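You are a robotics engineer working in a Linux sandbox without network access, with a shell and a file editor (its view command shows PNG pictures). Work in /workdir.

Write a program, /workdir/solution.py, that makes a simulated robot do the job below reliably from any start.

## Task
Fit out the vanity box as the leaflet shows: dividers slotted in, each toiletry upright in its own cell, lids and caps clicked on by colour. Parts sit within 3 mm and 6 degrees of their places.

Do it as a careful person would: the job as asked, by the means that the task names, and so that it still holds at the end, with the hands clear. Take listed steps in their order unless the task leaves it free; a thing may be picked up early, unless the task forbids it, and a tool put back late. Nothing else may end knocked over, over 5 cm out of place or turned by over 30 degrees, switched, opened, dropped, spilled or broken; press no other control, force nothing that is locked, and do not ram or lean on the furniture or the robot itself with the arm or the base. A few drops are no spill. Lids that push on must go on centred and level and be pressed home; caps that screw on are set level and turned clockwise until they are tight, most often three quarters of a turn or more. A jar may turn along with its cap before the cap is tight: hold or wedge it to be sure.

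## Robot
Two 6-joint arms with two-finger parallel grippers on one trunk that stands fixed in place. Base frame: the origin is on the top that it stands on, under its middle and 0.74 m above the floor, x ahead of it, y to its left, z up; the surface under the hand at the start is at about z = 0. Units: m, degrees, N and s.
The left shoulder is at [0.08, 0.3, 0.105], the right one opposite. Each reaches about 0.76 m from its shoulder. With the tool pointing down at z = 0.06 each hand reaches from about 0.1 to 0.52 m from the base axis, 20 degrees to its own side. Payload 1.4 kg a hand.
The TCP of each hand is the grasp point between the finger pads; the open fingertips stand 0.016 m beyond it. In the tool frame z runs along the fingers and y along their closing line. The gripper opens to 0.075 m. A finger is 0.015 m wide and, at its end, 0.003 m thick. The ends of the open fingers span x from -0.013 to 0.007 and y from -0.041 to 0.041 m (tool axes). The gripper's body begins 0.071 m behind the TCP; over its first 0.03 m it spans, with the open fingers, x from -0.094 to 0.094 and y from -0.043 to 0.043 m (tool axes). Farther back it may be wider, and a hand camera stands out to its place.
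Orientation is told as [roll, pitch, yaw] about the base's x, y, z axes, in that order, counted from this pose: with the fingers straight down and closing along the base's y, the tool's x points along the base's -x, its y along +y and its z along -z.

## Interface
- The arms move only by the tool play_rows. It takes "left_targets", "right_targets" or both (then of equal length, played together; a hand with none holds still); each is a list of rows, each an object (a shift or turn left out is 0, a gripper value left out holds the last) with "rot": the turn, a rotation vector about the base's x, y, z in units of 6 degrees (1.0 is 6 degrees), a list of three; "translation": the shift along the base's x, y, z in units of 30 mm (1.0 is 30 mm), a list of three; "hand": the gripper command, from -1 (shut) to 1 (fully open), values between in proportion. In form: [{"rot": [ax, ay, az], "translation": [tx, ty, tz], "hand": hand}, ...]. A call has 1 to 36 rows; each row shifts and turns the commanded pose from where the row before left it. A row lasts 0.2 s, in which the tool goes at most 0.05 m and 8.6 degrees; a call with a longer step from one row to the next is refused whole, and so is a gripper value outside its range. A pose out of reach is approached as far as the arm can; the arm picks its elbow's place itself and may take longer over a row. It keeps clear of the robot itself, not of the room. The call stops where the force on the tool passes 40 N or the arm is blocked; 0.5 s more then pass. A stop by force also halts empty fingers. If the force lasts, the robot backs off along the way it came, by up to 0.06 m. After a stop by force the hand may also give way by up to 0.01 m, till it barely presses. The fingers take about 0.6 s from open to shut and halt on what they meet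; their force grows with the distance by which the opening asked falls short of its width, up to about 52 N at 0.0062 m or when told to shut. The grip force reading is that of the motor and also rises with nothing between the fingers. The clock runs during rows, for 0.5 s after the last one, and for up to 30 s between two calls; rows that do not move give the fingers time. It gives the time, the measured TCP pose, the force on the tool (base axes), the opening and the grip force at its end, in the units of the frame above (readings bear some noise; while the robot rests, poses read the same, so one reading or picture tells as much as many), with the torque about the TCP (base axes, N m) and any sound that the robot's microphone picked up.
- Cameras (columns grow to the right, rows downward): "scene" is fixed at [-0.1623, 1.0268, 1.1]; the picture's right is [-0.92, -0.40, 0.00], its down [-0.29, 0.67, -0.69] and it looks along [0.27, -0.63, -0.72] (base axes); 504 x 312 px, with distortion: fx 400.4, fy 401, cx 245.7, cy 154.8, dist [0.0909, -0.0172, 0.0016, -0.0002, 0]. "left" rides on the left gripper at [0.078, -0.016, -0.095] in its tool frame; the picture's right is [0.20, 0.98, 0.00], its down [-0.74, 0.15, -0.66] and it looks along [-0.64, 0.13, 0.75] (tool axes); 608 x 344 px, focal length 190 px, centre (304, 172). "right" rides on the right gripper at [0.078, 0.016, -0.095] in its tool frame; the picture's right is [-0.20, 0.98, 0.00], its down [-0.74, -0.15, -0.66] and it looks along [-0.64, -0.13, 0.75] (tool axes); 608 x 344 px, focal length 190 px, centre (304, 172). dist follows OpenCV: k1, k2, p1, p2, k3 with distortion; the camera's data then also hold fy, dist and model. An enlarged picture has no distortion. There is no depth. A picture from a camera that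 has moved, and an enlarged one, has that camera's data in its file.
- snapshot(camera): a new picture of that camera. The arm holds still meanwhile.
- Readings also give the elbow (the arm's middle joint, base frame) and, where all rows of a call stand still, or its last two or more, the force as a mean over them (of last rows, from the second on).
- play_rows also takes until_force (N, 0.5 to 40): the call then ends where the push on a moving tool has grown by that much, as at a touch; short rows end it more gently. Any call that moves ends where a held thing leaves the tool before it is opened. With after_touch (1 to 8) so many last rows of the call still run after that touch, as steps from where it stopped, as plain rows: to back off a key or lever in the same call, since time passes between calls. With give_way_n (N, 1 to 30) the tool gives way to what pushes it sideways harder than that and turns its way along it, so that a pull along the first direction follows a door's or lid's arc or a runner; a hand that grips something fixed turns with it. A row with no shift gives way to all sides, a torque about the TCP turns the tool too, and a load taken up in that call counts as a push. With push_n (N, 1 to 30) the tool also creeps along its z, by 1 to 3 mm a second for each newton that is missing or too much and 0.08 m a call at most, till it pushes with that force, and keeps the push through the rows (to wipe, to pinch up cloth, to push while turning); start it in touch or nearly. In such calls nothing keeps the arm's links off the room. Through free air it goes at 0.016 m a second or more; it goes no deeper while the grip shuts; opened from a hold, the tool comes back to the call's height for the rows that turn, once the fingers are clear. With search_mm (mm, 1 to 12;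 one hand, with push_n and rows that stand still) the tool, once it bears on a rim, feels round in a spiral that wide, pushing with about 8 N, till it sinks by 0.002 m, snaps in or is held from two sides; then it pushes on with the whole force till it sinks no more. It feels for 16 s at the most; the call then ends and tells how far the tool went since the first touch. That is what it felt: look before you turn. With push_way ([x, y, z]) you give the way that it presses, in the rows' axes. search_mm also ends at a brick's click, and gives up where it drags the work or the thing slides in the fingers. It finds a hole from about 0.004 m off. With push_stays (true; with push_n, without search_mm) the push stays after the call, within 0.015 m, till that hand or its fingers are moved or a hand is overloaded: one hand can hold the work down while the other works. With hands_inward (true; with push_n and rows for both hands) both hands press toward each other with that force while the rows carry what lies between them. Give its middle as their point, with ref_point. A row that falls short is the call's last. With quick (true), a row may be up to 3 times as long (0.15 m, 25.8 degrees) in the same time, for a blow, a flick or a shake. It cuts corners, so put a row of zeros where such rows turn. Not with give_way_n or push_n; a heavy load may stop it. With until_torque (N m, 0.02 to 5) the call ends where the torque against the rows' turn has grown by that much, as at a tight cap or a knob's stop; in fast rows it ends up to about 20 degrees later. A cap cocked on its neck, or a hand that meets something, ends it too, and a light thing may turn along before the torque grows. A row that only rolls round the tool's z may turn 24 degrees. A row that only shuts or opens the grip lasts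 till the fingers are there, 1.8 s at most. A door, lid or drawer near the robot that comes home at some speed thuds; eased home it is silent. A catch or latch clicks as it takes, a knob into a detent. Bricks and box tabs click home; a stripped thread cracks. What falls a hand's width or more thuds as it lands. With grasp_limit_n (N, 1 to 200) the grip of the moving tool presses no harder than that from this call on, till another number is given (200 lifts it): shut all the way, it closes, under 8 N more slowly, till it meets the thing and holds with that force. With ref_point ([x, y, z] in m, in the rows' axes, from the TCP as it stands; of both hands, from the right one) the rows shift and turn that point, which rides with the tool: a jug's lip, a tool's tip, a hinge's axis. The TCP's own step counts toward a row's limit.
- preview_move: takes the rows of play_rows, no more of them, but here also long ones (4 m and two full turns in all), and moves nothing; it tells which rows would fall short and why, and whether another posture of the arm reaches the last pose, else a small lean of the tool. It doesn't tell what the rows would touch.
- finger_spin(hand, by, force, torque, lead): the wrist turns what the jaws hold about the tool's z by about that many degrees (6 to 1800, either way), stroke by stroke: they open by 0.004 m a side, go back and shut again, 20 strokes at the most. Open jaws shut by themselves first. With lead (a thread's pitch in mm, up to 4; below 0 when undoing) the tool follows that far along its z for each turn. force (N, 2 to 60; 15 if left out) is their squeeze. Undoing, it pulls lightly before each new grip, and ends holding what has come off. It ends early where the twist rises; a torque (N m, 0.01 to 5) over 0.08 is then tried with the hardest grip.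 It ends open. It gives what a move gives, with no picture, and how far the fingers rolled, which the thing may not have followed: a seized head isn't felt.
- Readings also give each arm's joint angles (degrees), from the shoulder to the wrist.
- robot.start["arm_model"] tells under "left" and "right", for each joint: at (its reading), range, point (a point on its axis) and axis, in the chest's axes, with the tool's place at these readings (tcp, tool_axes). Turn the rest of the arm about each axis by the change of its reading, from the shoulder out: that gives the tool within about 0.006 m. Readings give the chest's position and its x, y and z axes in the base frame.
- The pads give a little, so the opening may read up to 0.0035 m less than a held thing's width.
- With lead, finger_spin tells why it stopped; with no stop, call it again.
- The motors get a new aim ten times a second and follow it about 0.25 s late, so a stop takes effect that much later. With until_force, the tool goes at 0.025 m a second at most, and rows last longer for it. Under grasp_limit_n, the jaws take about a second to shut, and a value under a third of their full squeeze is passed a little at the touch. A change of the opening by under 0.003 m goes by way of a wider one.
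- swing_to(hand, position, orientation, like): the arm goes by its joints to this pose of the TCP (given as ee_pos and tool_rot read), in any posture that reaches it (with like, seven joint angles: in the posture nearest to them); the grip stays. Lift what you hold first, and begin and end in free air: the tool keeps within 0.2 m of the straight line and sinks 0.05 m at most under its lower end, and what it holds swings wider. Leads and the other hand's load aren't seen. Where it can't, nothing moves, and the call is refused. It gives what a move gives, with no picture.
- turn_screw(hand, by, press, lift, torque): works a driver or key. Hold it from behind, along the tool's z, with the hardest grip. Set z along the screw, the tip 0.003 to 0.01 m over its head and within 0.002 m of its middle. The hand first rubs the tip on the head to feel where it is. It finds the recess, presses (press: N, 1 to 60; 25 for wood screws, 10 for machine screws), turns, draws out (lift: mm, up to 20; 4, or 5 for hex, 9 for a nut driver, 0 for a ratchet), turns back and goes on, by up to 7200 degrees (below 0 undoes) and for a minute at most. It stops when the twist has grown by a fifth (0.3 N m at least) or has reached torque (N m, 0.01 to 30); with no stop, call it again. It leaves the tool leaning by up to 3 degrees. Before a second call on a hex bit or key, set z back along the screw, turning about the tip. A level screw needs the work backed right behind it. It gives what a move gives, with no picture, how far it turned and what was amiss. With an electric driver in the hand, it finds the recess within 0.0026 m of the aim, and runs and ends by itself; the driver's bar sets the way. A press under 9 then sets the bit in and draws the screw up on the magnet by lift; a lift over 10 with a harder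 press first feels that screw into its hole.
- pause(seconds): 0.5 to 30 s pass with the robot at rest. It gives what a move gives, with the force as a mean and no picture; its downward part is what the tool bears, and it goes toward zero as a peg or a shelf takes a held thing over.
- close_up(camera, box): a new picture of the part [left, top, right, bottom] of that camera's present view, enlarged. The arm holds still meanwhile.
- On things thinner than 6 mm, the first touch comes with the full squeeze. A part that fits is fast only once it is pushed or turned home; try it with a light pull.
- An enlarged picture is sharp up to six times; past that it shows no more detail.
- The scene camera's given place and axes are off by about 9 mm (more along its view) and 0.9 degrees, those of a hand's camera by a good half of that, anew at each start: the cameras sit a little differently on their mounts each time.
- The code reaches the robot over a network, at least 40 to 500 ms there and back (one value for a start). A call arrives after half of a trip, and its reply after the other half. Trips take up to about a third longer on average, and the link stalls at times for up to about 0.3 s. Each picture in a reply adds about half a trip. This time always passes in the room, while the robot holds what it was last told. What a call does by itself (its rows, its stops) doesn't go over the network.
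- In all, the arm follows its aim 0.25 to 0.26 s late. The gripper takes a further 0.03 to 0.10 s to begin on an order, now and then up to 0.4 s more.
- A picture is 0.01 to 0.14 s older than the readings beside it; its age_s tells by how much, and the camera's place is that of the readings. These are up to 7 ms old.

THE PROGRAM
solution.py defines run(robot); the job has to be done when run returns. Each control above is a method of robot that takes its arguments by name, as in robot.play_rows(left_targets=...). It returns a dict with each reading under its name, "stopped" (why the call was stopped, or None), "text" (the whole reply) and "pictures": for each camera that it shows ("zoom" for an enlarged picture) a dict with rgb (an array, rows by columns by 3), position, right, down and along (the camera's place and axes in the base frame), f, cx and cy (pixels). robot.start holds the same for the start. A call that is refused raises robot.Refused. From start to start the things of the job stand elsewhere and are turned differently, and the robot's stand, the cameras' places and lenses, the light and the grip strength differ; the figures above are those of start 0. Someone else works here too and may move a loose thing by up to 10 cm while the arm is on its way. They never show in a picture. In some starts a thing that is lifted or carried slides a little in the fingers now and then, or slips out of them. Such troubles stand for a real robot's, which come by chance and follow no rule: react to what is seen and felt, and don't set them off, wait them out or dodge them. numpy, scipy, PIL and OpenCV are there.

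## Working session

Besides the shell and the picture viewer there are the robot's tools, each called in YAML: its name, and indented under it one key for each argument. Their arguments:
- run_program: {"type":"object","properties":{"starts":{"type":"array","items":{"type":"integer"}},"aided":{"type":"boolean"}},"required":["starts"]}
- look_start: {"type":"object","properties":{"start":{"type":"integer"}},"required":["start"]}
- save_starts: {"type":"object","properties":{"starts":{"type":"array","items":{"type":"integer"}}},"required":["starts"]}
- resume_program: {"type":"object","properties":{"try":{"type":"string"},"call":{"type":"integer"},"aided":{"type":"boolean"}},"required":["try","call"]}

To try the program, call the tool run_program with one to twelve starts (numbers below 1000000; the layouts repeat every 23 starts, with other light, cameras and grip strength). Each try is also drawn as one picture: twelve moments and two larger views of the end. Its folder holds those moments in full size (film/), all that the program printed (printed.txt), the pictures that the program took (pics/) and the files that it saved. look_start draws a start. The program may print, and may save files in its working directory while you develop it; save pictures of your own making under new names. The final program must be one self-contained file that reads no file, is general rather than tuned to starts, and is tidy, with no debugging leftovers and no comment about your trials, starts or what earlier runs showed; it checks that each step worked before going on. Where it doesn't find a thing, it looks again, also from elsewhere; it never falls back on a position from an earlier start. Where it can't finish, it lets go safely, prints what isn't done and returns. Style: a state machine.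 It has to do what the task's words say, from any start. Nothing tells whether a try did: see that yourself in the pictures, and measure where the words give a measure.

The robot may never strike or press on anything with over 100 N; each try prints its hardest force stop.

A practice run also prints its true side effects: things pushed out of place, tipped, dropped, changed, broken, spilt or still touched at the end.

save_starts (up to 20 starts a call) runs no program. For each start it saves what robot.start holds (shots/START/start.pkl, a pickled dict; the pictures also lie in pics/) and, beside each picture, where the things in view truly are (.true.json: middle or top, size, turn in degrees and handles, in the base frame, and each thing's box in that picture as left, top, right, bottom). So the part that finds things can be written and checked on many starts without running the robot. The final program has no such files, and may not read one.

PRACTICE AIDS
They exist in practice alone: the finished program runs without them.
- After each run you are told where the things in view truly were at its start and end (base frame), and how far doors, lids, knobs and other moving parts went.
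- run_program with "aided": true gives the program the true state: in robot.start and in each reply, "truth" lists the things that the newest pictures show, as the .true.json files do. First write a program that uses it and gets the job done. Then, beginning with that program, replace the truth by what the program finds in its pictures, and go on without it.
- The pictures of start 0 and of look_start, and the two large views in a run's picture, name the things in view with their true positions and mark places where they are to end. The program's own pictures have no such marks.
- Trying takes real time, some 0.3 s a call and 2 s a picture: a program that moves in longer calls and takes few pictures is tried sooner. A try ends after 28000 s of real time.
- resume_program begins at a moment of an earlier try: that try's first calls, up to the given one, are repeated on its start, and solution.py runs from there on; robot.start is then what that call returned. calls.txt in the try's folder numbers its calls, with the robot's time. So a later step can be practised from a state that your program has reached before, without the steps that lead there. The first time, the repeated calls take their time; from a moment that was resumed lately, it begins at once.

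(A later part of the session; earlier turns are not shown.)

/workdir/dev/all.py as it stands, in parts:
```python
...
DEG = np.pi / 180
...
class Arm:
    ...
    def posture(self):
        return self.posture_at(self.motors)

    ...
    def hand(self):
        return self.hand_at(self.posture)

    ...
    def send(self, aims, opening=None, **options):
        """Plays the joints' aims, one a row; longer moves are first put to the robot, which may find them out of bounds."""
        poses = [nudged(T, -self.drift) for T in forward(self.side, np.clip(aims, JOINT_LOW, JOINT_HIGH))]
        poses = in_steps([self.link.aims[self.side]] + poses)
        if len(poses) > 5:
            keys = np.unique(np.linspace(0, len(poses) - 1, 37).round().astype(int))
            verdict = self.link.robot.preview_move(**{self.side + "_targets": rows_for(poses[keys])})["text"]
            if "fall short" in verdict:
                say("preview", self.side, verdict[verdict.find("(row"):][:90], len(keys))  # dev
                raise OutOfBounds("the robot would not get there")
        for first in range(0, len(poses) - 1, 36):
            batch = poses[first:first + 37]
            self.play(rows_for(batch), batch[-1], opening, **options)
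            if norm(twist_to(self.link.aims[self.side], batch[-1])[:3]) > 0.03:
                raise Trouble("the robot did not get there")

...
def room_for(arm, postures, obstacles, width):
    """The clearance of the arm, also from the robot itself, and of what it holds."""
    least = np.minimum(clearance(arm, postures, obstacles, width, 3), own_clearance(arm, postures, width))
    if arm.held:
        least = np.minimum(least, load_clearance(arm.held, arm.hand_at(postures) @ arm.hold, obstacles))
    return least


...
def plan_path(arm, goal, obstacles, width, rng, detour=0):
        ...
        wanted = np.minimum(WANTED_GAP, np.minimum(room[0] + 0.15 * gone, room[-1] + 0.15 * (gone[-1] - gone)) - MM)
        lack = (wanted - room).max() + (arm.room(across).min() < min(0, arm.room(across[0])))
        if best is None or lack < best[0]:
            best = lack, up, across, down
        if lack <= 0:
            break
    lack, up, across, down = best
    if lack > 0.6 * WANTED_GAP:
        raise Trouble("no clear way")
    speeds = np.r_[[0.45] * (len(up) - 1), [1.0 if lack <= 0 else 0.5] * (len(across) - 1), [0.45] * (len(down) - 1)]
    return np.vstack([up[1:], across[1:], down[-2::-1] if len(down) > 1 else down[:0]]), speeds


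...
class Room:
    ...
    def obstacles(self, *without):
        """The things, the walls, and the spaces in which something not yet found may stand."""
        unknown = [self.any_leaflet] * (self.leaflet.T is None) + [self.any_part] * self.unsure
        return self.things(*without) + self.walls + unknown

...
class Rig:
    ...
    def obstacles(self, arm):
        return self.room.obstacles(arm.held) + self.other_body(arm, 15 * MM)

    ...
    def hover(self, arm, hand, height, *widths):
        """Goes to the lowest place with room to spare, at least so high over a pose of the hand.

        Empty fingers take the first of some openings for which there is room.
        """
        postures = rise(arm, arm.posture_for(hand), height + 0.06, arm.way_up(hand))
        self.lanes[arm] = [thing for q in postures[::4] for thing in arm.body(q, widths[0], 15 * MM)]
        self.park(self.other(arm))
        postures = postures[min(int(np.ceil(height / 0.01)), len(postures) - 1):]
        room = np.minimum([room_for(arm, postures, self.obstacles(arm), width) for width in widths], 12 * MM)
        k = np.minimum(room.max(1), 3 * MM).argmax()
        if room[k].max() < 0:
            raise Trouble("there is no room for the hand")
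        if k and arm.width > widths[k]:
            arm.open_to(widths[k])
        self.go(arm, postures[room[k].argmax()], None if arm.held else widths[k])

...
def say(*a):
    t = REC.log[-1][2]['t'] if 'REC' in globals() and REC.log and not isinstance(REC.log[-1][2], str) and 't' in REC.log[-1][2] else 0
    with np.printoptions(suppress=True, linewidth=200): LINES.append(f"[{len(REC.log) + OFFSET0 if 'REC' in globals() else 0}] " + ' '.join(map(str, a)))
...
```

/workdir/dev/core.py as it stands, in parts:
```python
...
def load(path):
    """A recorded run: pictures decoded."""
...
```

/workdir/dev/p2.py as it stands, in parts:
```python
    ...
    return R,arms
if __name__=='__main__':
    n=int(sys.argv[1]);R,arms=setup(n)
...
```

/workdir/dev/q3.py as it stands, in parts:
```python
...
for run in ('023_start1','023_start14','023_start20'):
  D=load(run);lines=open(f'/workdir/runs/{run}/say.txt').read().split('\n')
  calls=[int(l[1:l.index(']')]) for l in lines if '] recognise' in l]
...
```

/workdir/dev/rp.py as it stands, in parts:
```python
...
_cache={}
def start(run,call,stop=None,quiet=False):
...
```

View /workdir/dev/a.png

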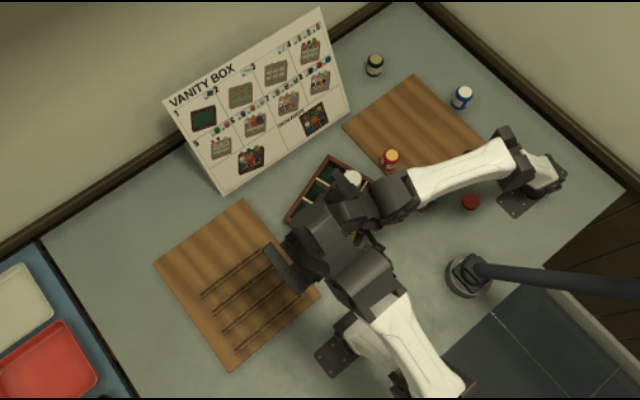

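```bash
cd /workdir/dev; cat > m9.py <<'E'
from rp import *
import rp,core
def at(run,call):
    if run not in rp._cache: rp._cache.clear();rp._cache[run]=load(run)
    D=rp._cache[run];c=max(k for k in D['states'] if k<=call and pickle.loads(D['states'][k])['state']!='x')
    job,state=start(run,c,quiet=True)
    return job,state,c
if __name__=='__main__':
  for run in ('048_start131','048_start135','048_start141','037_start75','037_start76','048_start132'):
    L=open(f'/workdir/runs/{run}/say.txt').read().split('\n');seen=set()
    for i,l in enumerate(L):
        if ('no clear way' in l or 'would not get' in l or 'no room for the hand' in l) and len(seen)<3:
            call=int(l[1:l.index(']')])
            if call in seen: continue
            seen.add(call);job,state,c=at(run,call)
            plan=[x for x in L[:i] if ' lean ' in x][-1]
            print(run,l,'|',plan[:70])
            for a in job.arms:
                near=sorted((room_for(a,a.posture[None],[t],a.width)[0],t.name) for t in job.rig.obstacles(a))[:2]
                print('    ',a.side,np.round(a.posture/DEG),(a.hand[:3,3]*1000).round(),round(a.width*1000),[(round(g*1000),n) for g,n in near])
E
python3 m9.py
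```

```text
048_start131 [191] TROUBLE no clear way | [191] short divider left final [4.6 1.2 1.4] lean 8 [-2.  0. 32.]
     left [ 33.  -4. 121.  62.  90. -61.] [276. 208.  76.] 53 [(21, 'long divider'), (22, 'long divider')]
     right [ 87.  14. 111.   2. 134.  72.] [165. 183. 133.] 4 [(21, 'arm'), (32, 'hand')]
048_start131 [193] TROUBLE no clear way | [193] short divider left final [8.3 3.1 1.4] lean -16 [ 3.  0. 37.]
     left [ 33.  -5. 111.  74.  90. -61.] [275. 208. 125.] 53 [(14, 'hand'), (32, 'finger')]
     right [ 87.  14. 111.   2. 134.  72.] [165. 183. 133.] 4 [(14, 'hand'), (15, 'finger')]
048_start131 [195] TROUBLE no clear way | [195] short divider left final [8.9 3.6 1.4] lean -8 [47.  0. 32.]
     left [ 33.  -5.  99.  85.  90. -61.] [274. 208. 176.] 53 [(10, 'hand'), (25, 'finger')]
     right [ 87.  14. 111.   2. 134.  72.] [166. 183. 132.] 4 [(10, 'hand'), (23, 'finger')]
048_start135 [737] TROUBLE the robot would not get there | [733] balm pot right final [7.3 0.8 2.7] lean 35 [-6.  0. 48.]
     left [ -7. -16. 101.  70.  86. -49.] [315. 352. 217.] 3 [(46, 'arm'), (50, 'balm lid')]
     right [ 78.  39.  65.  38. 115.  28.] [221. 227.  92.] 70 [(10, 'sandal soap carton'), (17, 'cold cream pot')]
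048_start135 [1004] TROUBLE there is no room for the hand | [1002] face clay lid right final [12.   6.5  1.9] lean -35 [ 6.  0. 18
     left [  1. -42. 111.  75.  91.   0.] [211. 300. 224.] 74 [(47, 'arm'), (47, 'balm lid')]
     right [34. 41. 86. 66. 18. 85.] [302.  67. 127.] 3 [(38, 'talc tin'), (50, 'arm')]
048_start135 [1039] TROUBLE there is no room for the hand | [1037] face clay lid right final [12.9  8.3  1.9] lean -35 [ 6.  0. 17
     left [  0. -42. 113.  74.  91.   0.] [214. 301. 219.] 63 [(46, 'arm'), (46, 'balm lid')]
     right [  1. -35.  90.  10.  91.   0.] [ 327. -295.  574.] 50 [(50, 'arm'), (50, 'balm lid')]
048_start141 [138] TROUBLE no clear way | [138] long divider left final [4.6 1.3 1.3] lean 8 [-2.  0. 32.]
     left [ 59.  44.  57.  78.  89. -26.] [289. -46.  73.] 53 [(23, 'long divider'), (24, 'vanity box')]
     right [ 90. -35. 157.  -6. 155. 113.] [193. -24. 180.] 4 [(35, 'hand'), (45, 'arm')]
037_start76 [651] TROUBLE there is no room for the hand | [649] henna carton right final [7.1 0.8 2. ] lean 16 [-0. -3. 74.]
     left [  0. -42. 112.  75.  90.   1.] [213. 304. 225.] 5 [(35, 'arm'), (35, 'balm lid')]
     right [ 47.  38.  59.  60.  78. -21.] [377.  67. 110.] 65 [(8, 'cotton bud tub'), (17, 'sandal soap carton')]
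037_start76 [1011] TROUBLE no clear way | [1011] face clay lid left final [9.9 4.6 2. ] lean -35 [ 6.  0. 18.]
     left [18. 21. 85. 73. 82. 96.] [398. 126. 115.] 75 [(22, 'henna carton'), (33, 'sandal soap carton')]
     right [ 57.   2. 109.  24. 104.  96.] [306.  77. 168.] 5 [(35, 'hand'), (50, 'arm')]
037_start76 [1013] TROUBLE no clear way | [1013] face clay lid left final [13.9  4.6  2. ] lean -35 [ 6.  0. 18.
     left [18. 20. 75. 82. 82. 96.] [398. 127. 163.] 75 [(50, 'arm'), (50, 'balm pot')]
     right [ 57.   2. 109.  24. 104.  96.] [306.  77. 169.] 5 [(37, 'hand'), (50, 'arm')]
048_start132 [712] TROUBLE the robot would not get there | [705] cold cream pot right  [10.   0.8  3. ] lean 0 [ 0.  0. 28.]
     left [ -0. -42. 112.  75.  90.   0.] [215. 301. 222.] 5 [(-32, 'arm'), (44, 'balm lid')]
     right [ 72.  43.  51.  55. 125.  44.] [290. 189. 126.] 75 [(-18, 'hand'), (1, 'finger')]
048_start132 [722] TROUBLE the robot would not get there | [718] cold cream pot right  [11.   1.8  3. ] lean 0 [ 0.  0. 38.]
     left [ -0. -42. 112.  75.  90.   0.] [215. 301. 222.] 5 [(-32, 'arm'), (44, 'balm lid')]
     right [ 72.  43.  50.  56. 125.  44.] [291. 188. 131.] 75 [(-18, 'hand'), (-1, 'finger')]
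048_start132 [726] TROUBLE the robot would not get there | [722] cold cream pot right  [12.   2.8  3. ] lean 0 [ 0.  0. 38.]
     left [ -0. -42. 112.  75.  90.   0.] [215. 301. 222.] 5 [(-32, 'arm'), (44, 'balm lid')]
     right [ 72.  43.  50.  56. 125.  44.] [291. 188. 131.] 75 [(-18, 'hand'), (-1, 'finger')]
```

```bash
cd /workdir; wc -l src/*.py; cat src/m_rig.py
```

```text
   115 src/a_geometry.py
    60 src/b_paints.py
   196 src/c_solids.py
   207 src/d_shapes.py
   238 src/e_view.py
    95 src/f_kinematics.py
   358 src/g_arm.py
   116 src/h_search.py
   225 src/i_paths.py
    93 src/j_calibration.py
   320 src/k_room.py
   160 src/l_grasps.py
   223 src/m_rig.py
   527 src/n_job.py
  2933 total


# ---------------------------------------------------------------- the two arms in the room

TIPS = np.array([(0, -20, 12), (0, 20, 12), (0, 0, -15)]) * MM


def around(thing, margin):
    """Points that frame a thing with some room to spare."""
    return np.vstack([thing.corners + margin * way for way in np.r_[np.eye(3), -np.eye(3)]])


class Rig:
    """Moves the arms clear of each other and of the room, and takes the pictures.

    An arm's lane is the space in which it is about to go down and up; the other arm does not stop there.
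    """

    def __init__(self, link, room, rng):
        self.link, self.arms, self.room, self.rng = link, link.arms, room, rng
        self.lanes = {arm: [] for arm in self.arms}

    def other(self, arm):
        return self.arms[1 - self.arms.index(arm)]

    def other_body(self, arm, margin=0.0):
        other = self.other(arm)
        return other.body(other.posture, other.width, margin)

    def obstacles(self, arm):
        return self.room.obstacles(arm.held) + self.other_body(arm, 15 * MM)

    def go(self, arm, q, opening=None):
        """Goes to a posture, by another way if the robot will not take the first."""
        width = arm.width if opening is None else max(arm.width, opening)
        for detour in range(4):
            try:
                return arm.follow(*plan_path(arm, q, self.obstacles(arm), width, self.rng, detour), opening=opening)
            except OutOfBounds:
                if detour == 3:
                    raise

    def park(self, arm):
        self.lanes[arm] = []
        room = np.minimum(room_for(arm, RESTS, self.room.obstacles() + self.lanes[self.other(arm)], arm.width), WANTED_GAP)
        away = np.abs(RESTS - arm.posture).max(1)
        k = np.argmax(room + MM * (away < 6 * DEG))
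        if away[k] > 6 * DEG:
            self.go(arm, RESTS[k])

    def go_somewhere(self, arm, choose):
        """Goes to a posture that choose gives, asking for another while there is no way to it."""
        for tries_left in range(3, -1, -1):
            choice = choose()
            if choice[0] is None:
                raise Trouble("no place to look from")
            try:
                self.go(arm, choice[0])
                return choice
            except Trouble:
                if not tries_left:
                    raise

    def viewpoint(self, arm, points, **wishes):
        obstacles = self.obstacles(arm) + self.lanes[self.other(arm)]
        return viewpoint(arm, points, obstacles, self.room.things() + self.other_body(arm), self.rng, **wishes)

    def face(self, points, arm=None, **wishes):
        """Brings a camera to where it sees the points: that of the given arm, or else the one that can see them better."""
        if arm is None:
            arm = min(self.arms, key=lambda each: self.viewpoint(each, points, **wishes)[1])
            self.park(self.other(arm))
        self.go_somewhere(arm, lambda: self.viewpoint(arm, points, **wishes))
        return arm

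    def scan(self, arm, cells, need, count):
        """Wide pictures of the cells that most need to be seen; need shrinks as they are."""
        self.shut(arm)
        for _ in range(count):
            hiders = self.room.things() + self.other_body(arm)
            _, shown = self.go_somewhere(arm, lambda: lookout(arm, cells, need, self.obstacles(arm), hiders, self.rng))
            need *= 1 - 0.7 * shown
            yield arm.look()

    def hover(self, arm, hand, height, *widths):
        """Goes to the lowest place with room to spare, at least so high over a pose of the hand.

        Empty fingers take the first of some openings for which there is room.
        """
        postures = rise(arm, arm.posture_for(hand), height + 0.06, arm.way_up(hand))
        self.lanes[arm] = [thing for q in postures[::4] for thing in arm.body(q, widths[0], 15 * MM)]
        self.park(self.other(arm))
        postures = postures[min(int(np.ceil(height / 0.01)), len(postures) - 1):]
        room = np.minimum([room_for(arm, postures, self.obstacles(arm), width) for width in widths], 12 * MM)
        k = np.minimum(room.max(1), 3 * MM).argmax()
        if room[k].max() < 0:
            raise Trouble("there is no room for the hand")
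        if k and arm.width > widths[k]:
            arm.open_to(widths[k])
        self.go(arm, postures[room[k].argmax()], None if arm.held else widths[k])

    def descend(self, arm, hand, down_to=0.0, insist=True):
        """Comes straight down toward a pose of the hand, aiming so far short of it; tells how far above that aim it ends.

        Friction may halt the arm early, so it insists once where that is near.
        """
        way = arm.way_up(hand)
        aim = shifted(hand, down_to * way)
        q = arm.posture_for(aim)
        if arm.room(q) < -1.5 * DEG:
            raise OutOfBounds("a pose is out of reach")
        arm.follow(rise(arm, q, (arm.hand - aim)[:3, 3] @ way - 2 * MM, way)[::-1], 0.3)
        short = (arm.hand - aim)[:3, 3] @ way
        return self.descend(arm, hand, down_to, False) if insist and 3 * MM < short < 12 * MM else short

    def withdraw(self, arm, height):
        """Goes up, with a wider berth for the robot's body if the robot asks for that."""
        for berth in (BERTH, 3 * BERTH):
            with suppress(OutOfBounds):
                return arm.follow(rise(arm, arm.posture, max(height, 0.01) + 0.005, arm.way_up(arm.hand), berth), 0.35)
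        raise OutOfBounds("the hand cannot go up")

    def back_off(self, arm, height):
        """Withdraws as far as the robot will, beginning by its joints if the arm's aim is in doubt."""
        if arm.astray:
            with suppress(self.link.robot.Refused):
                arm.swing_up()
        for share in (1, 0.5, 0.2) if height else ():
            with suppress(OutOfBounds):
                return self.withdraw(arm, share * height)

    def opening_for(self, arm, hand, width, *without):
        """How wide the fingers may open round a part at a pose of the hand."""
        others = self.room.obstacles(*without, *self.room.boards)
        openings = np.minimum(width + 2 * np.r_[PLAY, 4 * MM, 6 * MM, 9 * MM], WIDEST)
        room = [min(hand_gap(arm, hand[None], each, others)[0], (each - width) / 2,
                    own_clearance(arm, arm.posture_for(hand[None]), each)[0]) for each in openings]
        return openings[np.argmax(room)]

    def shut(self, arm):
        """Brings empty fingers together, where they hide the least."""
        if arm.width > 8 * MM:
            arm.open_to(4 * MM)

    def spread(self, arm):
        """Opens the fingers out of their camera's way, as far as there is room."""
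        for opening in np.arange(min(WIDEST, arm.width + 0.03), arm.width + 5 * MM, -5 * MM):
            if clearance(arm, arm.posture[None], self.obstacles(arm), opening)[0] > 7 * MM:
                return arm.open_to(opening)

    def watch_box(self, arm):
        """A picture of the box from where the hand is; the box and what is in it are put where they show from here."""
        shot = arm.look(self.room.box.corners)
        camera = shot.T
        if arm.held:
            shot.riders = shot.riders + [arm.held.at(inv(camera) @ arm.held.T)]
        if not self.room.register(shot, arm.held):
            raise BoxLost("the box is not where it was")
        self.room.move_box(camera @ inv(shot.T) @ self.room.box.T, arm.held)
        shot.place()
        return shot

    def call_witness(self, arm, points, facing, elevation):
        """Brings the other hand's camera to where it sees some points from the side; None if it cannot get there."""
        witness = self.other(arm)
        self.shut(witness)
        try:
            return self.face(points, witness, distance=0.23, elevation=elevation, facing=facing)
        except Trouble:
            return None

    def testimony(self, witness, points=None):
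        """A witness's picture, placed by how the box shows in it and enlarged round any points; none if the box does not."""
        shot = witness and witness.look(self.room.box.corners)
        if not shot or not self.room.register(shot):
            return []
        if points is not None:
            camera, shot = shot.T, witness.look(points)
            shot.T = camera
        return [shot]

    def views(self, points, distance, count):
        """Pictures of some points in the box, so many from each hand."""
        shots = []
        for arm in self.arms:
            self.park(arm)
        for arm in self.arms:
            self.shut(arm)
            been = []
            for _ in range(count):
                been.append(self.face(points, arm, distance=distance, elevation=65, unlike=been).posture)
                shots += self.testimony(arm, points)
            self.park(arm)
        if not shots:
            raise BoxLost("the box is not where it was")
        return shots

    def watch_held(self, arm, shots, error, beside=None):
        """Finds how the held part sits in the fingers: at first up to so many mm off from where it was thought to, then farther.

        beside maps other things that are to be found along with it to the firmness of their poses.
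        """
        part, others, tried = arm.held, {**(beside or {}), **dict.fromkeys(shots[1:], REGISTERED)}, []
        before = {mover: mover.T for mover in [part, *others]}
        pad = apply(arm.hand, PAD * EZ)
        for error, swing in ((error, 0), (8, 0), (16, 0), (10, -20), (10, 20)):
            for mover, T in before.items():
                mover.T = T
            part.T = turned(part.T, swing * DEG * arm.hand[:3, 1], pad)
            lever = np.eye(6)
            lever[:3, 3:] = np.cross(np.eye(3), pad - part.T[:3, 3]).T
            firm = lever.T @ firmness((error, 0.4, error), (0.7, 2 * error, 0.7), arm.hand) @ lever
            fit = Fit(shots, self.room.things(), {part: firm, **others}, (), stages_for(shots[0], part, error))
            say("held", [f"{fit.share[p]:.2f}/{fit.length[p]:.0f}" for p in fit.share], (twist_to(arm.hold, inv(arm.hand) @ part.T) * U6).round(1))  # dev
            tried.append((min(fit.share.values()) - 0.04 * bool(tried), {mover: mover.T for mover in before}))
            if tried[-1][0] > 0.55:
                break
        poses = max([(0.3, before)] + tried, key=lambda each: each[0])[1]
        for mover, T in poses.items():
            mover.T = T
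        if poses is before:
            raise Trouble("the part does not show in the fingers")
        arm.hold = inv(arm.hand) @ part.T
```

```bash
cd /workdir; cat src/i_paths.py; cat dev/m9.py; cat dev/z3.py
```

```text
# ---------------------------------------------------------------- clearance, paths and places to look from

FAR, WANTED_GAP, BERTH = 50 * MM, 22 * MM, 12 * MM
TUCKED = np.array([0, -45, 120, 55, 90, 0]) * DEG
RESTS = np.array([(turn, -42, 112, 75, 90, 0) for turn in (0, -20, -40, -60)] + [(0, -35, 90, 10, 90, 0)]) * DEG

# The robot keeps its arms out of these capsules (two ends and a radius): the mast, its foot, and each shoulder with its foot.
KEEP_OUT = [(np.array(a) * MM, np.array(b) * MM, radius * MM) for a, b, radius in
            [((23, 0, 50), (-187, 0, 500), 25), ((0, 0, 0), (0, 0, 36), 56)]
            + [((60, y, 90), (60, y, 98), 68) for y in (-300, 300)]
            + [((65, y - 78, 40), (65, y + 78, 40), 40) for y in (-300, 300)]]


def segment_distance(points, a, b):
    along = np.clip(np.sum((points - a) * (b - a), -1) / np.sum((b - a) ** 2, -1), 0, 1)
    return norm(points - a - along[..., None] * (b - a))


def gaps(centres, radii, obstacles):
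    """For sets of balls (sets, balls, 3): how far each set stays from the obstacles, up to FAR."""
    least = np.full(len(centres), FAR)
    flat, sizes = centres.reshape(-1, 3), np.tile(radii, len(centres))
    if not len(flat):
        return least
    low, high = flat.min(0) - radii.max() - FAR, flat.max(0) + radii.max() + FAR
    for thing in obstacles:
        corners = thing.corners
        bottom, top = corners.min(0), corners.max(0)
        if (bottom < high).all() and (top > low).all():
            near = np.flatnonzero(flat[:, 2] - sizes < top[2] + FAR / 2)
            near = near[(np.abs(flat[near] - (bottom + top) / 2) - sizes[near, None] < (top - bottom + FAR) / 2).all(1)]
            if len(near):
                np.minimum.at(least, near // len(radii), thing.distance(flat[near]) - sizes[near])
    return least


def clearance(arm, postures, obstacles, width, thinning=1):
    """How far the arm stays from the obstacles and the table in each posture, up to FAR.

    The links and the bulk of the hand count as larger than they are, the fingers do not.
    """
    centres, radii = hand_balls(arm.side, round(width / MM))
    keep = (radii > 0) | (np.arange(len(radii)) // 2 % thinning == 0)
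    hand = apply(arm.hand_at(postures), centres[keep])
    links = apply(arm.base, link_balls(arm.side, postures))
    balls, sizes = np.concatenate([hand, links[:, 3:]], 1), np.r_[radii[keep], LINK_RADII[3:] + 4 * MM]
    return np.minimum(gaps(balls, sizes, obstacles), (balls[..., 2] - sizes).min(1))


def own_clearance(arm, postures, width):
    """How far the hand and forearm stay from the rest of the robot: as the robot reckons by its motors, and in truth."""
    (centres, radii), angles = hand_balls(arm.side, round(width / MM)), np.concatenate([arm.motors_for(postures), postures])
    keep = (radii > 0) | (np.arange(len(radii)) % 13 < 2)
    hand, links = apply(forward(arm.side, angles), centres[keep]), link_balls(arm.side, angles)
    balls, sizes = np.concatenate([hand, links[:, 9:]], 1), np.r_[radii[keep], LINK_RADII[9:] - 7 * MM]
    least = np.minimum((segment_distance(hand, links[:, :1], links[:, 6:7]) - radii[keep]).min(1),
                       segment_distance(hand[:, -1], links[:, 7], links[:, 12])) - 0.045
    near = balls[..., 0].min(1) < 0.22
    for a, b, radius in KEEP_OUT:
        least[near] = np.minimum(least[near], (segment_distance(balls[near], a, b) - sizes).min(1) - radius)
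    return np.minimum(least[:len(postures)], least[len(postures):] + 6 * MM)


def load_clearance(thing, poses, obstacles):
    """How far a thing stays from the obstacles and the table at each pose."""
    points = apply(poses, np.vstack([thing.shape.skin[0][:110], thing.shape.corners[::1 + len(thing.shape.corners) // 50]]))
    return np.minimum(gaps(points, np.zeros(points.shape[1]), obstacles), points[..., 2].min(1))


def room_for(arm, postures, obstacles, width):
    """The clearance of the arm, also from the robot itself, and of what it holds."""
    least = np.minimum(clearance(arm, postures, obstacles, width, 3), own_clearance(arm, postures, width))
    if arm.held:
        least = np.minimum(least, load_clearance(arm.held, arm.hand_at(postures) @ arm.hold, obstacles))
    return least


def rise(arm, q, height, way=EZ, berth=BERTH):
    """Postures 10 mm apart that take the hand straight up from q.

    Only as far as the arm needs that, the hand leans outward, or slides within the plane of its fingers to give the
    robot's body a berth.
    """
    T, postures = arm.hand_at(q), [q]
    wrist = apply(T, -TCP_FROM_WRIST) - shoulder_axis(arm.side)
    axis, across, lean, slide = unit(np.cross(wrist, EZ)), unit(np.cross(T[:3, 1], EZ)), 0.0, 0.0
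    for up in np.arange(0.01, height + 1e-6, 0.01):
        leans, found = lean + np.arange(0, 9, 1.0) * DEG, []
        turns = np.array([rot(axis * a) for a in leans]) @ T[:3, :3]
        for aside in slide + np.array([0, 4, -4, 8, -8, 12, -12]) * MM:
            options = arm.posture_for(pose(T[:3, 3] + up * way + aside * across, turns))
            for k in np.flatnonzero(arm.room(options) > min(2 * DEG, arm.room(q)))[:1]:
                gap = own_clearance(arm, options[k:k + 1], max(arm.width, 0.06))[0]
                found.append((min(gap, berth) - 0.1 * abs(aside - slide), gap, leans[k], aside, options[k]))
            if not found or found[-1][1] >= berth:
                break
        if not found:
            break
        _, _, lean, slide, posture = max(found, key=lambda each: each[0])
        postures.append(posture)
    return np.array(postures)


def between(a, b):
    count = int(np.abs(b - a).max() / (3 * DEG)) + 1
    return a + (b - a) * np.arange(1, count + 1)[:, None] / count


def plan_path(arm, goal, obstacles, width, rng, detour=0):
    """Postures and speeds that take the arm to the goal: up, across in the clear, and down.

    A detour is a random way, and the higher its number, the wider the berth it gives the robot's body.
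    """
    def free(postures):
        return room_for(arm, postures, obstacles, width)

    def ways_up(q):
        postures = rise(arm, q, 0.18, EZ, (1 + detour) * BERTH)
        room = free(postures)
        hemmed = np.flatnonzero(room < min(room[0] - 2 * MM, 6 * MM))
        top = hemmed[0] if len(hemmed) else len(postures)
        clear = np.flatnonzero(room[:top] >= min(WANTED_GAP, room[:top].max()))
        return [postures[:k + 1] for k in sorted({min(clear[0] + more, clear[-1]) for more in (0, 4, 9, 18)})]

    def tucked(q):
        return np.r_[q[0], TUCKED[1:4], q[4:]]

    ups, downs = ways_up(arm.posture), ways_up(goal)
    tries = sorted(([up, [], down] for up in ups for down in downs), key=lambda way: len(way[0]) + len(way[2]))
    for up, down in ((ups[0], downs[0]), (ups[-1], downs[-1])):
        a, b = up[-1], down[-1]
        tries += [[up, vias, down] for vias in ([tucked((a + b) / 2)], [tucked(a), tucked(b)], [tucked(a)], [tucked(b)])]
    if detour:
        tries = []
    for k in range(80):
        up, down = ups[rng.integers(len(ups))], downs[rng.integers(len(downs))]
        ends = [up[-1], down[-1]] if k % 2 else [(up[-1] + down[-1]) / 2]
        vias = [q + (tucked(q) - q) * rng.uniform() + rng.normal(0, [0.2, 0.2, 0.3, 0.4, 0.3, 0.5]) for q in ends]
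        if arm.room(np.array(vias)).min() > 3 * DEG:
            tries.append([up, vias, down])
    best = None
    for up, vias, down in tries:
        keys = [up[-1], *vias, down[-1]]
        across = np.vstack([up[-1:]] + [between(a, b) for a, b in zip(keys, keys[1:])])
        room = free(across)
        gone = np.r_[0, np.cumsum(norm(np.diff(arm.hand_at(across)[:, :3, 3], axis=0)))]
        wanted = np.minimum(WANTED_GAP, np.minimum(room[0] + 0.15 * gone, room[-1] + 0.15 * (gone[-1] - gone)) - MM)
        lack = (wanted - room).max() + (arm.room(across).min() < min(0, arm.room(across[0])))
        if best is None or lack < best[0]:
            best = lack, up, across, down
        if lack <= 0:
            break
    lack, up, across, down = best
    if lack > 0.6 * WANTED_GAP:
        raise Trouble("no clear way")
    speeds = np.r_[[0.45] * (len(up) - 1), [1.0 if lack <= 0 else 0.5] * (len(across) - 1), [0.45] * (len(down) - 1)]
    return np.vstack([up[1:], across[1:], down[-2::-1] if len(down) > 1 else down[:0]]), speeds


def viewpoint(arm, points, obstacles, hiders, rng, distance=0.25, elevation=55, unlike=(), facing=()):
    """A posture from which the hand's camera sees the points, or None, and what is amiss with it as a cost.

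    unlike lists postures to differ from, facing the directions from which the points are best seen.
    """
    count, target = 8000, points.mean(0)
    rising = np.clip(rng.normal(elevation, 14, count), 12, 88) * DEG
    bearing = rng.uniform(-np.pi, np.pi, count)
    away = distance * np.exp(rng.normal(0, 0.25, count))
    sight = spin(2, bearing) @ spin(1, np.pi / 2 + rising) @ spin(2, rng.uniform(-np.pi, np.pi, count))
    R = sight @ spin(0, -rng.uniform(12, 32, count) * DEG) @ spin(1, rng.normal(0, 14, count) * DEG)
    cameras = pose(target - away[:, None] * sight[..., 2], R)
    postures = arm.posture_for(cameras @ inv(arm.mount))
    good = arm.room(postures) > 5 * DEG
    postures, cameras = postures[good], cameras[good]
    X = np.einsum("nkj,nji->nki", points - cameras[:, None, :3, 3], cameras[:, :3, :3])
    framed = (np.abs(project(X, arm.focal, 0)) < arm.size / 2 - 8).all(-1)
    cost = (3 * (1 - framed.mean(1)) + np.abs(np.log(away[good] / distance)) + np.abs(rising[good] / DEG - elevation) / 40
            + 0.12 * norm(postures - arm.posture))
    if len(unlike):
        cost -= np.minimum(cdist(postures, np.array(unlike)).min(1), 1.5)
    if len(facing):
        cost += 2 * (1 - (unit(cameras[:, :3, 3] - target) @ np.transpose(facing)).max(1))
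    order = []
    for batch in np.array_split(np.argsort(cost), 1 + len(cost) // 80):
        if len(order) < 25:
            order += list(batch[room_for(arm, postures[batch], obstacles, arm.width) > WANTED_GAP])
    order = np.array(order[:30], int)
    if not len(order):
        if distance > 0.9:
            return None, np.inf
        return viewpoint(arm, points, obstacles, hiders, rng, 1.25 * distance, max(25, elevation - 8), unlike, facing)
    for k in order:
        eye, hand = cameras[k, :3, 3], cameras[k] @ inv(arm.mount)
        depth = cast(hiders + hand_things(arm.side, hand, arm.width), eye, unit(points - eye))[1]
        cost[k] += 3 * np.mean(framed[k] & (depth < norm(points - eye) - 8 * MM))
    return postures[order[cost[order].argmin()]], cost[order].min()


def lookout(arm, cells, need, obstacles, hiders, rng):
    """The posture that shows the most of the cells that need to be seen, and how well it shows each."""
    def quality(cameras):
        X = np.einsum("nkj,nji->nki", cells - cameras[:, None, :3, 3], cameras[:, :3, :3])
        uv, distance = project(X, arm.focal, arm.centre), norm(X)
        framed = ((uv > 10) & (uv < arm.size - 10)).all(-1)
        u, v = (np.clip(uv, 0, arm.size - 1) // 8).astype(int).transpose(2, 0, 1)
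        return framed * open_sight[v, u] * np.minimum(1, 0.4 / distance) ** 2 * np.minimum(1, 1.3 * cameras[:, 2:3, 3] / distance)

    uv = np.stack(np.meshgrid(*(np.arange(4, n + 8, 8) for n in arm.size)), -1)
    rays = unit(np.dstack([(uv - arm.centre) / arm.focal, np.ones(uv.shape[:2])])) @ arm.mount[:3, :3].T
    hidden = cast(hand_things(arm.side, np.eye(4), arm.width), arm.mount[:3, 3], rays.reshape(-1, 3))[0] >= 0
    open_sight = 1 - cv2.dilate(np.uint8(hidden).reshape(uv.shape[:2]), np.ones((3, 3)))
    postures = rng.uniform([-100, -60, 30, 130, 45, -110], [100, 40, 150, 235, 135, 110], (3000, 6)) * DEG
    postures[:, 3] -= postures[:, 1] + postures[:, 2]
    postures = postures[arm.room(postures) > 5 * DEG]
    postures = postures[room_for(arm, postures, obstacles, arm.width) > WANTED_GAP][:700]
    cameras = arm.hand_at(postures) @ arm.mount
    shown, effort = quality(cameras), 1 + 0.06 * norm(postures - arm.posture)
    best = np.argsort(-shown @ need / effort)[:40]
    for k in best:
        to = cells - cameras[k, :3, 3]
        shown[k] *= cast(hiders + [arm.limbs(postures[k])], cameras[k, :3, 3], unit(to))[1] > norm(to)
    k = best[(shown[best] @ need / effort[best]).argmax()]
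    return postures[k], shown[k]
from rp import *
import rp,core
def at(run,call):
    if run not in rp._cache: rp._cache.clear();rp._cache[run]=load(run)
    D=rp._cache[run];c=max(k for k in D['states'] if k<=call and pickle.loads(D['states'][k])['state']!='x')
    job,state=start(run,c,quiet=True)
    return job,state,c
if __name__=='__main__':
  for run in ('048_start131','048_start135','048_start141','037_start75','037_start76','048_start132'):
    L=open(f'/workdir/runs/{run}/say.txt').read().split('\n');seen=set()
    for i,l in enumerate(L):
        if ('no clear way' in l or 'would not get' in l or 'no room for the hand' in l) and len(seen)<3:
            call=int(l[1:l.index(']')])
            if call in seen: continue
            seen.add(call);job,state,c=at(run,call)
            plan=[x for x in L[:i] if ' lean ' in x][-1]
            print(run,l,'|',plan[:70])
            for a in job.arms:
                near=sorted((room_for(a,a.posture[None],[t],a.width)[0],t.name) for t in job.rig.obstacles(a))[:2]
                print('    ',a.side,np.round(a.posture/DEG),(a.hand[:3,3]*1000).round(),round(a.width*1000),[(round(g*1000),n) for g,n in near])
"""Why is there no clear way?  Re-plans the first moves of approach at a checkpoint."""
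from core import *
import core,re
class Rob:
    class Refused(Exception): pass
class R: log=[]
class Stop_(BaseException): pass
core.REC=R;core.checkpoint=lambda j,s:None;core.say=lambda *a:None
def why(arm,Q,obst,width):
    out=[]
    for t in obst:
        c=clearance(arm,Q,[t],width,3)
        if c.min()<0.02: out.append((t.name,round(c.min()*1e3)))
    return sorted(set(out),key=lambda x:x[1])[:4],'own',round(own_clearance(arm,Q,width).min()*1e3)
for spec in sys.argv[1:]:
    run,call=spec.split('@');call=int(call)
    D=pickle.load(open(sorted(glob.glob(f'/workdir/runs/{run}'))[0]+'/log.pkl','rb'))
    c=max(k for k in D['states'] if k<=call)
    job,state=restore(Rob(),pickle.loads(D['states'][c]))
    print('==',spec,c,state.__name__,[(a.side,(a.posture/DEG).round()) for a in job.arms])
    job.part=job.part or next(p for p in job.room.parts if not p.placed)
    job.part.shunned=job.part.shunned[:-1] if state.__name__!='x' else []
    def go(s,arm,q,opening=None):
        width=arm.width if opening is None else max(arm.width,opening)
        ob=s.obstacles(arm)
        try: P=plan_path(arm,q,ob,width,s.rng);res='ok'
        except Trouble: res='FAIL'
        up=rise(arm,q,0.18,EZ,BERTH);up0=rise(arm,arm.posture,0.18,EZ,BERTH)
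        print('  go',arm.side,(q/DEG).round(),res,'| from',why(arm,arm.posture[None],ob,width),(room_for(arm,up0,ob,width)*1e3).round()[::2],'| to',why(arm,q[None],ob,width),(room_for(arm,up,ob,width)*1e3).round()[::2], why(arm,up,ob,width))
        if opening is not None or res=='FAIL': raise Stop_
    Rig.go=go
    try: job.approach()
    except Stop_: pass
    except Exception as e: print('  EXC',repr(e))
```

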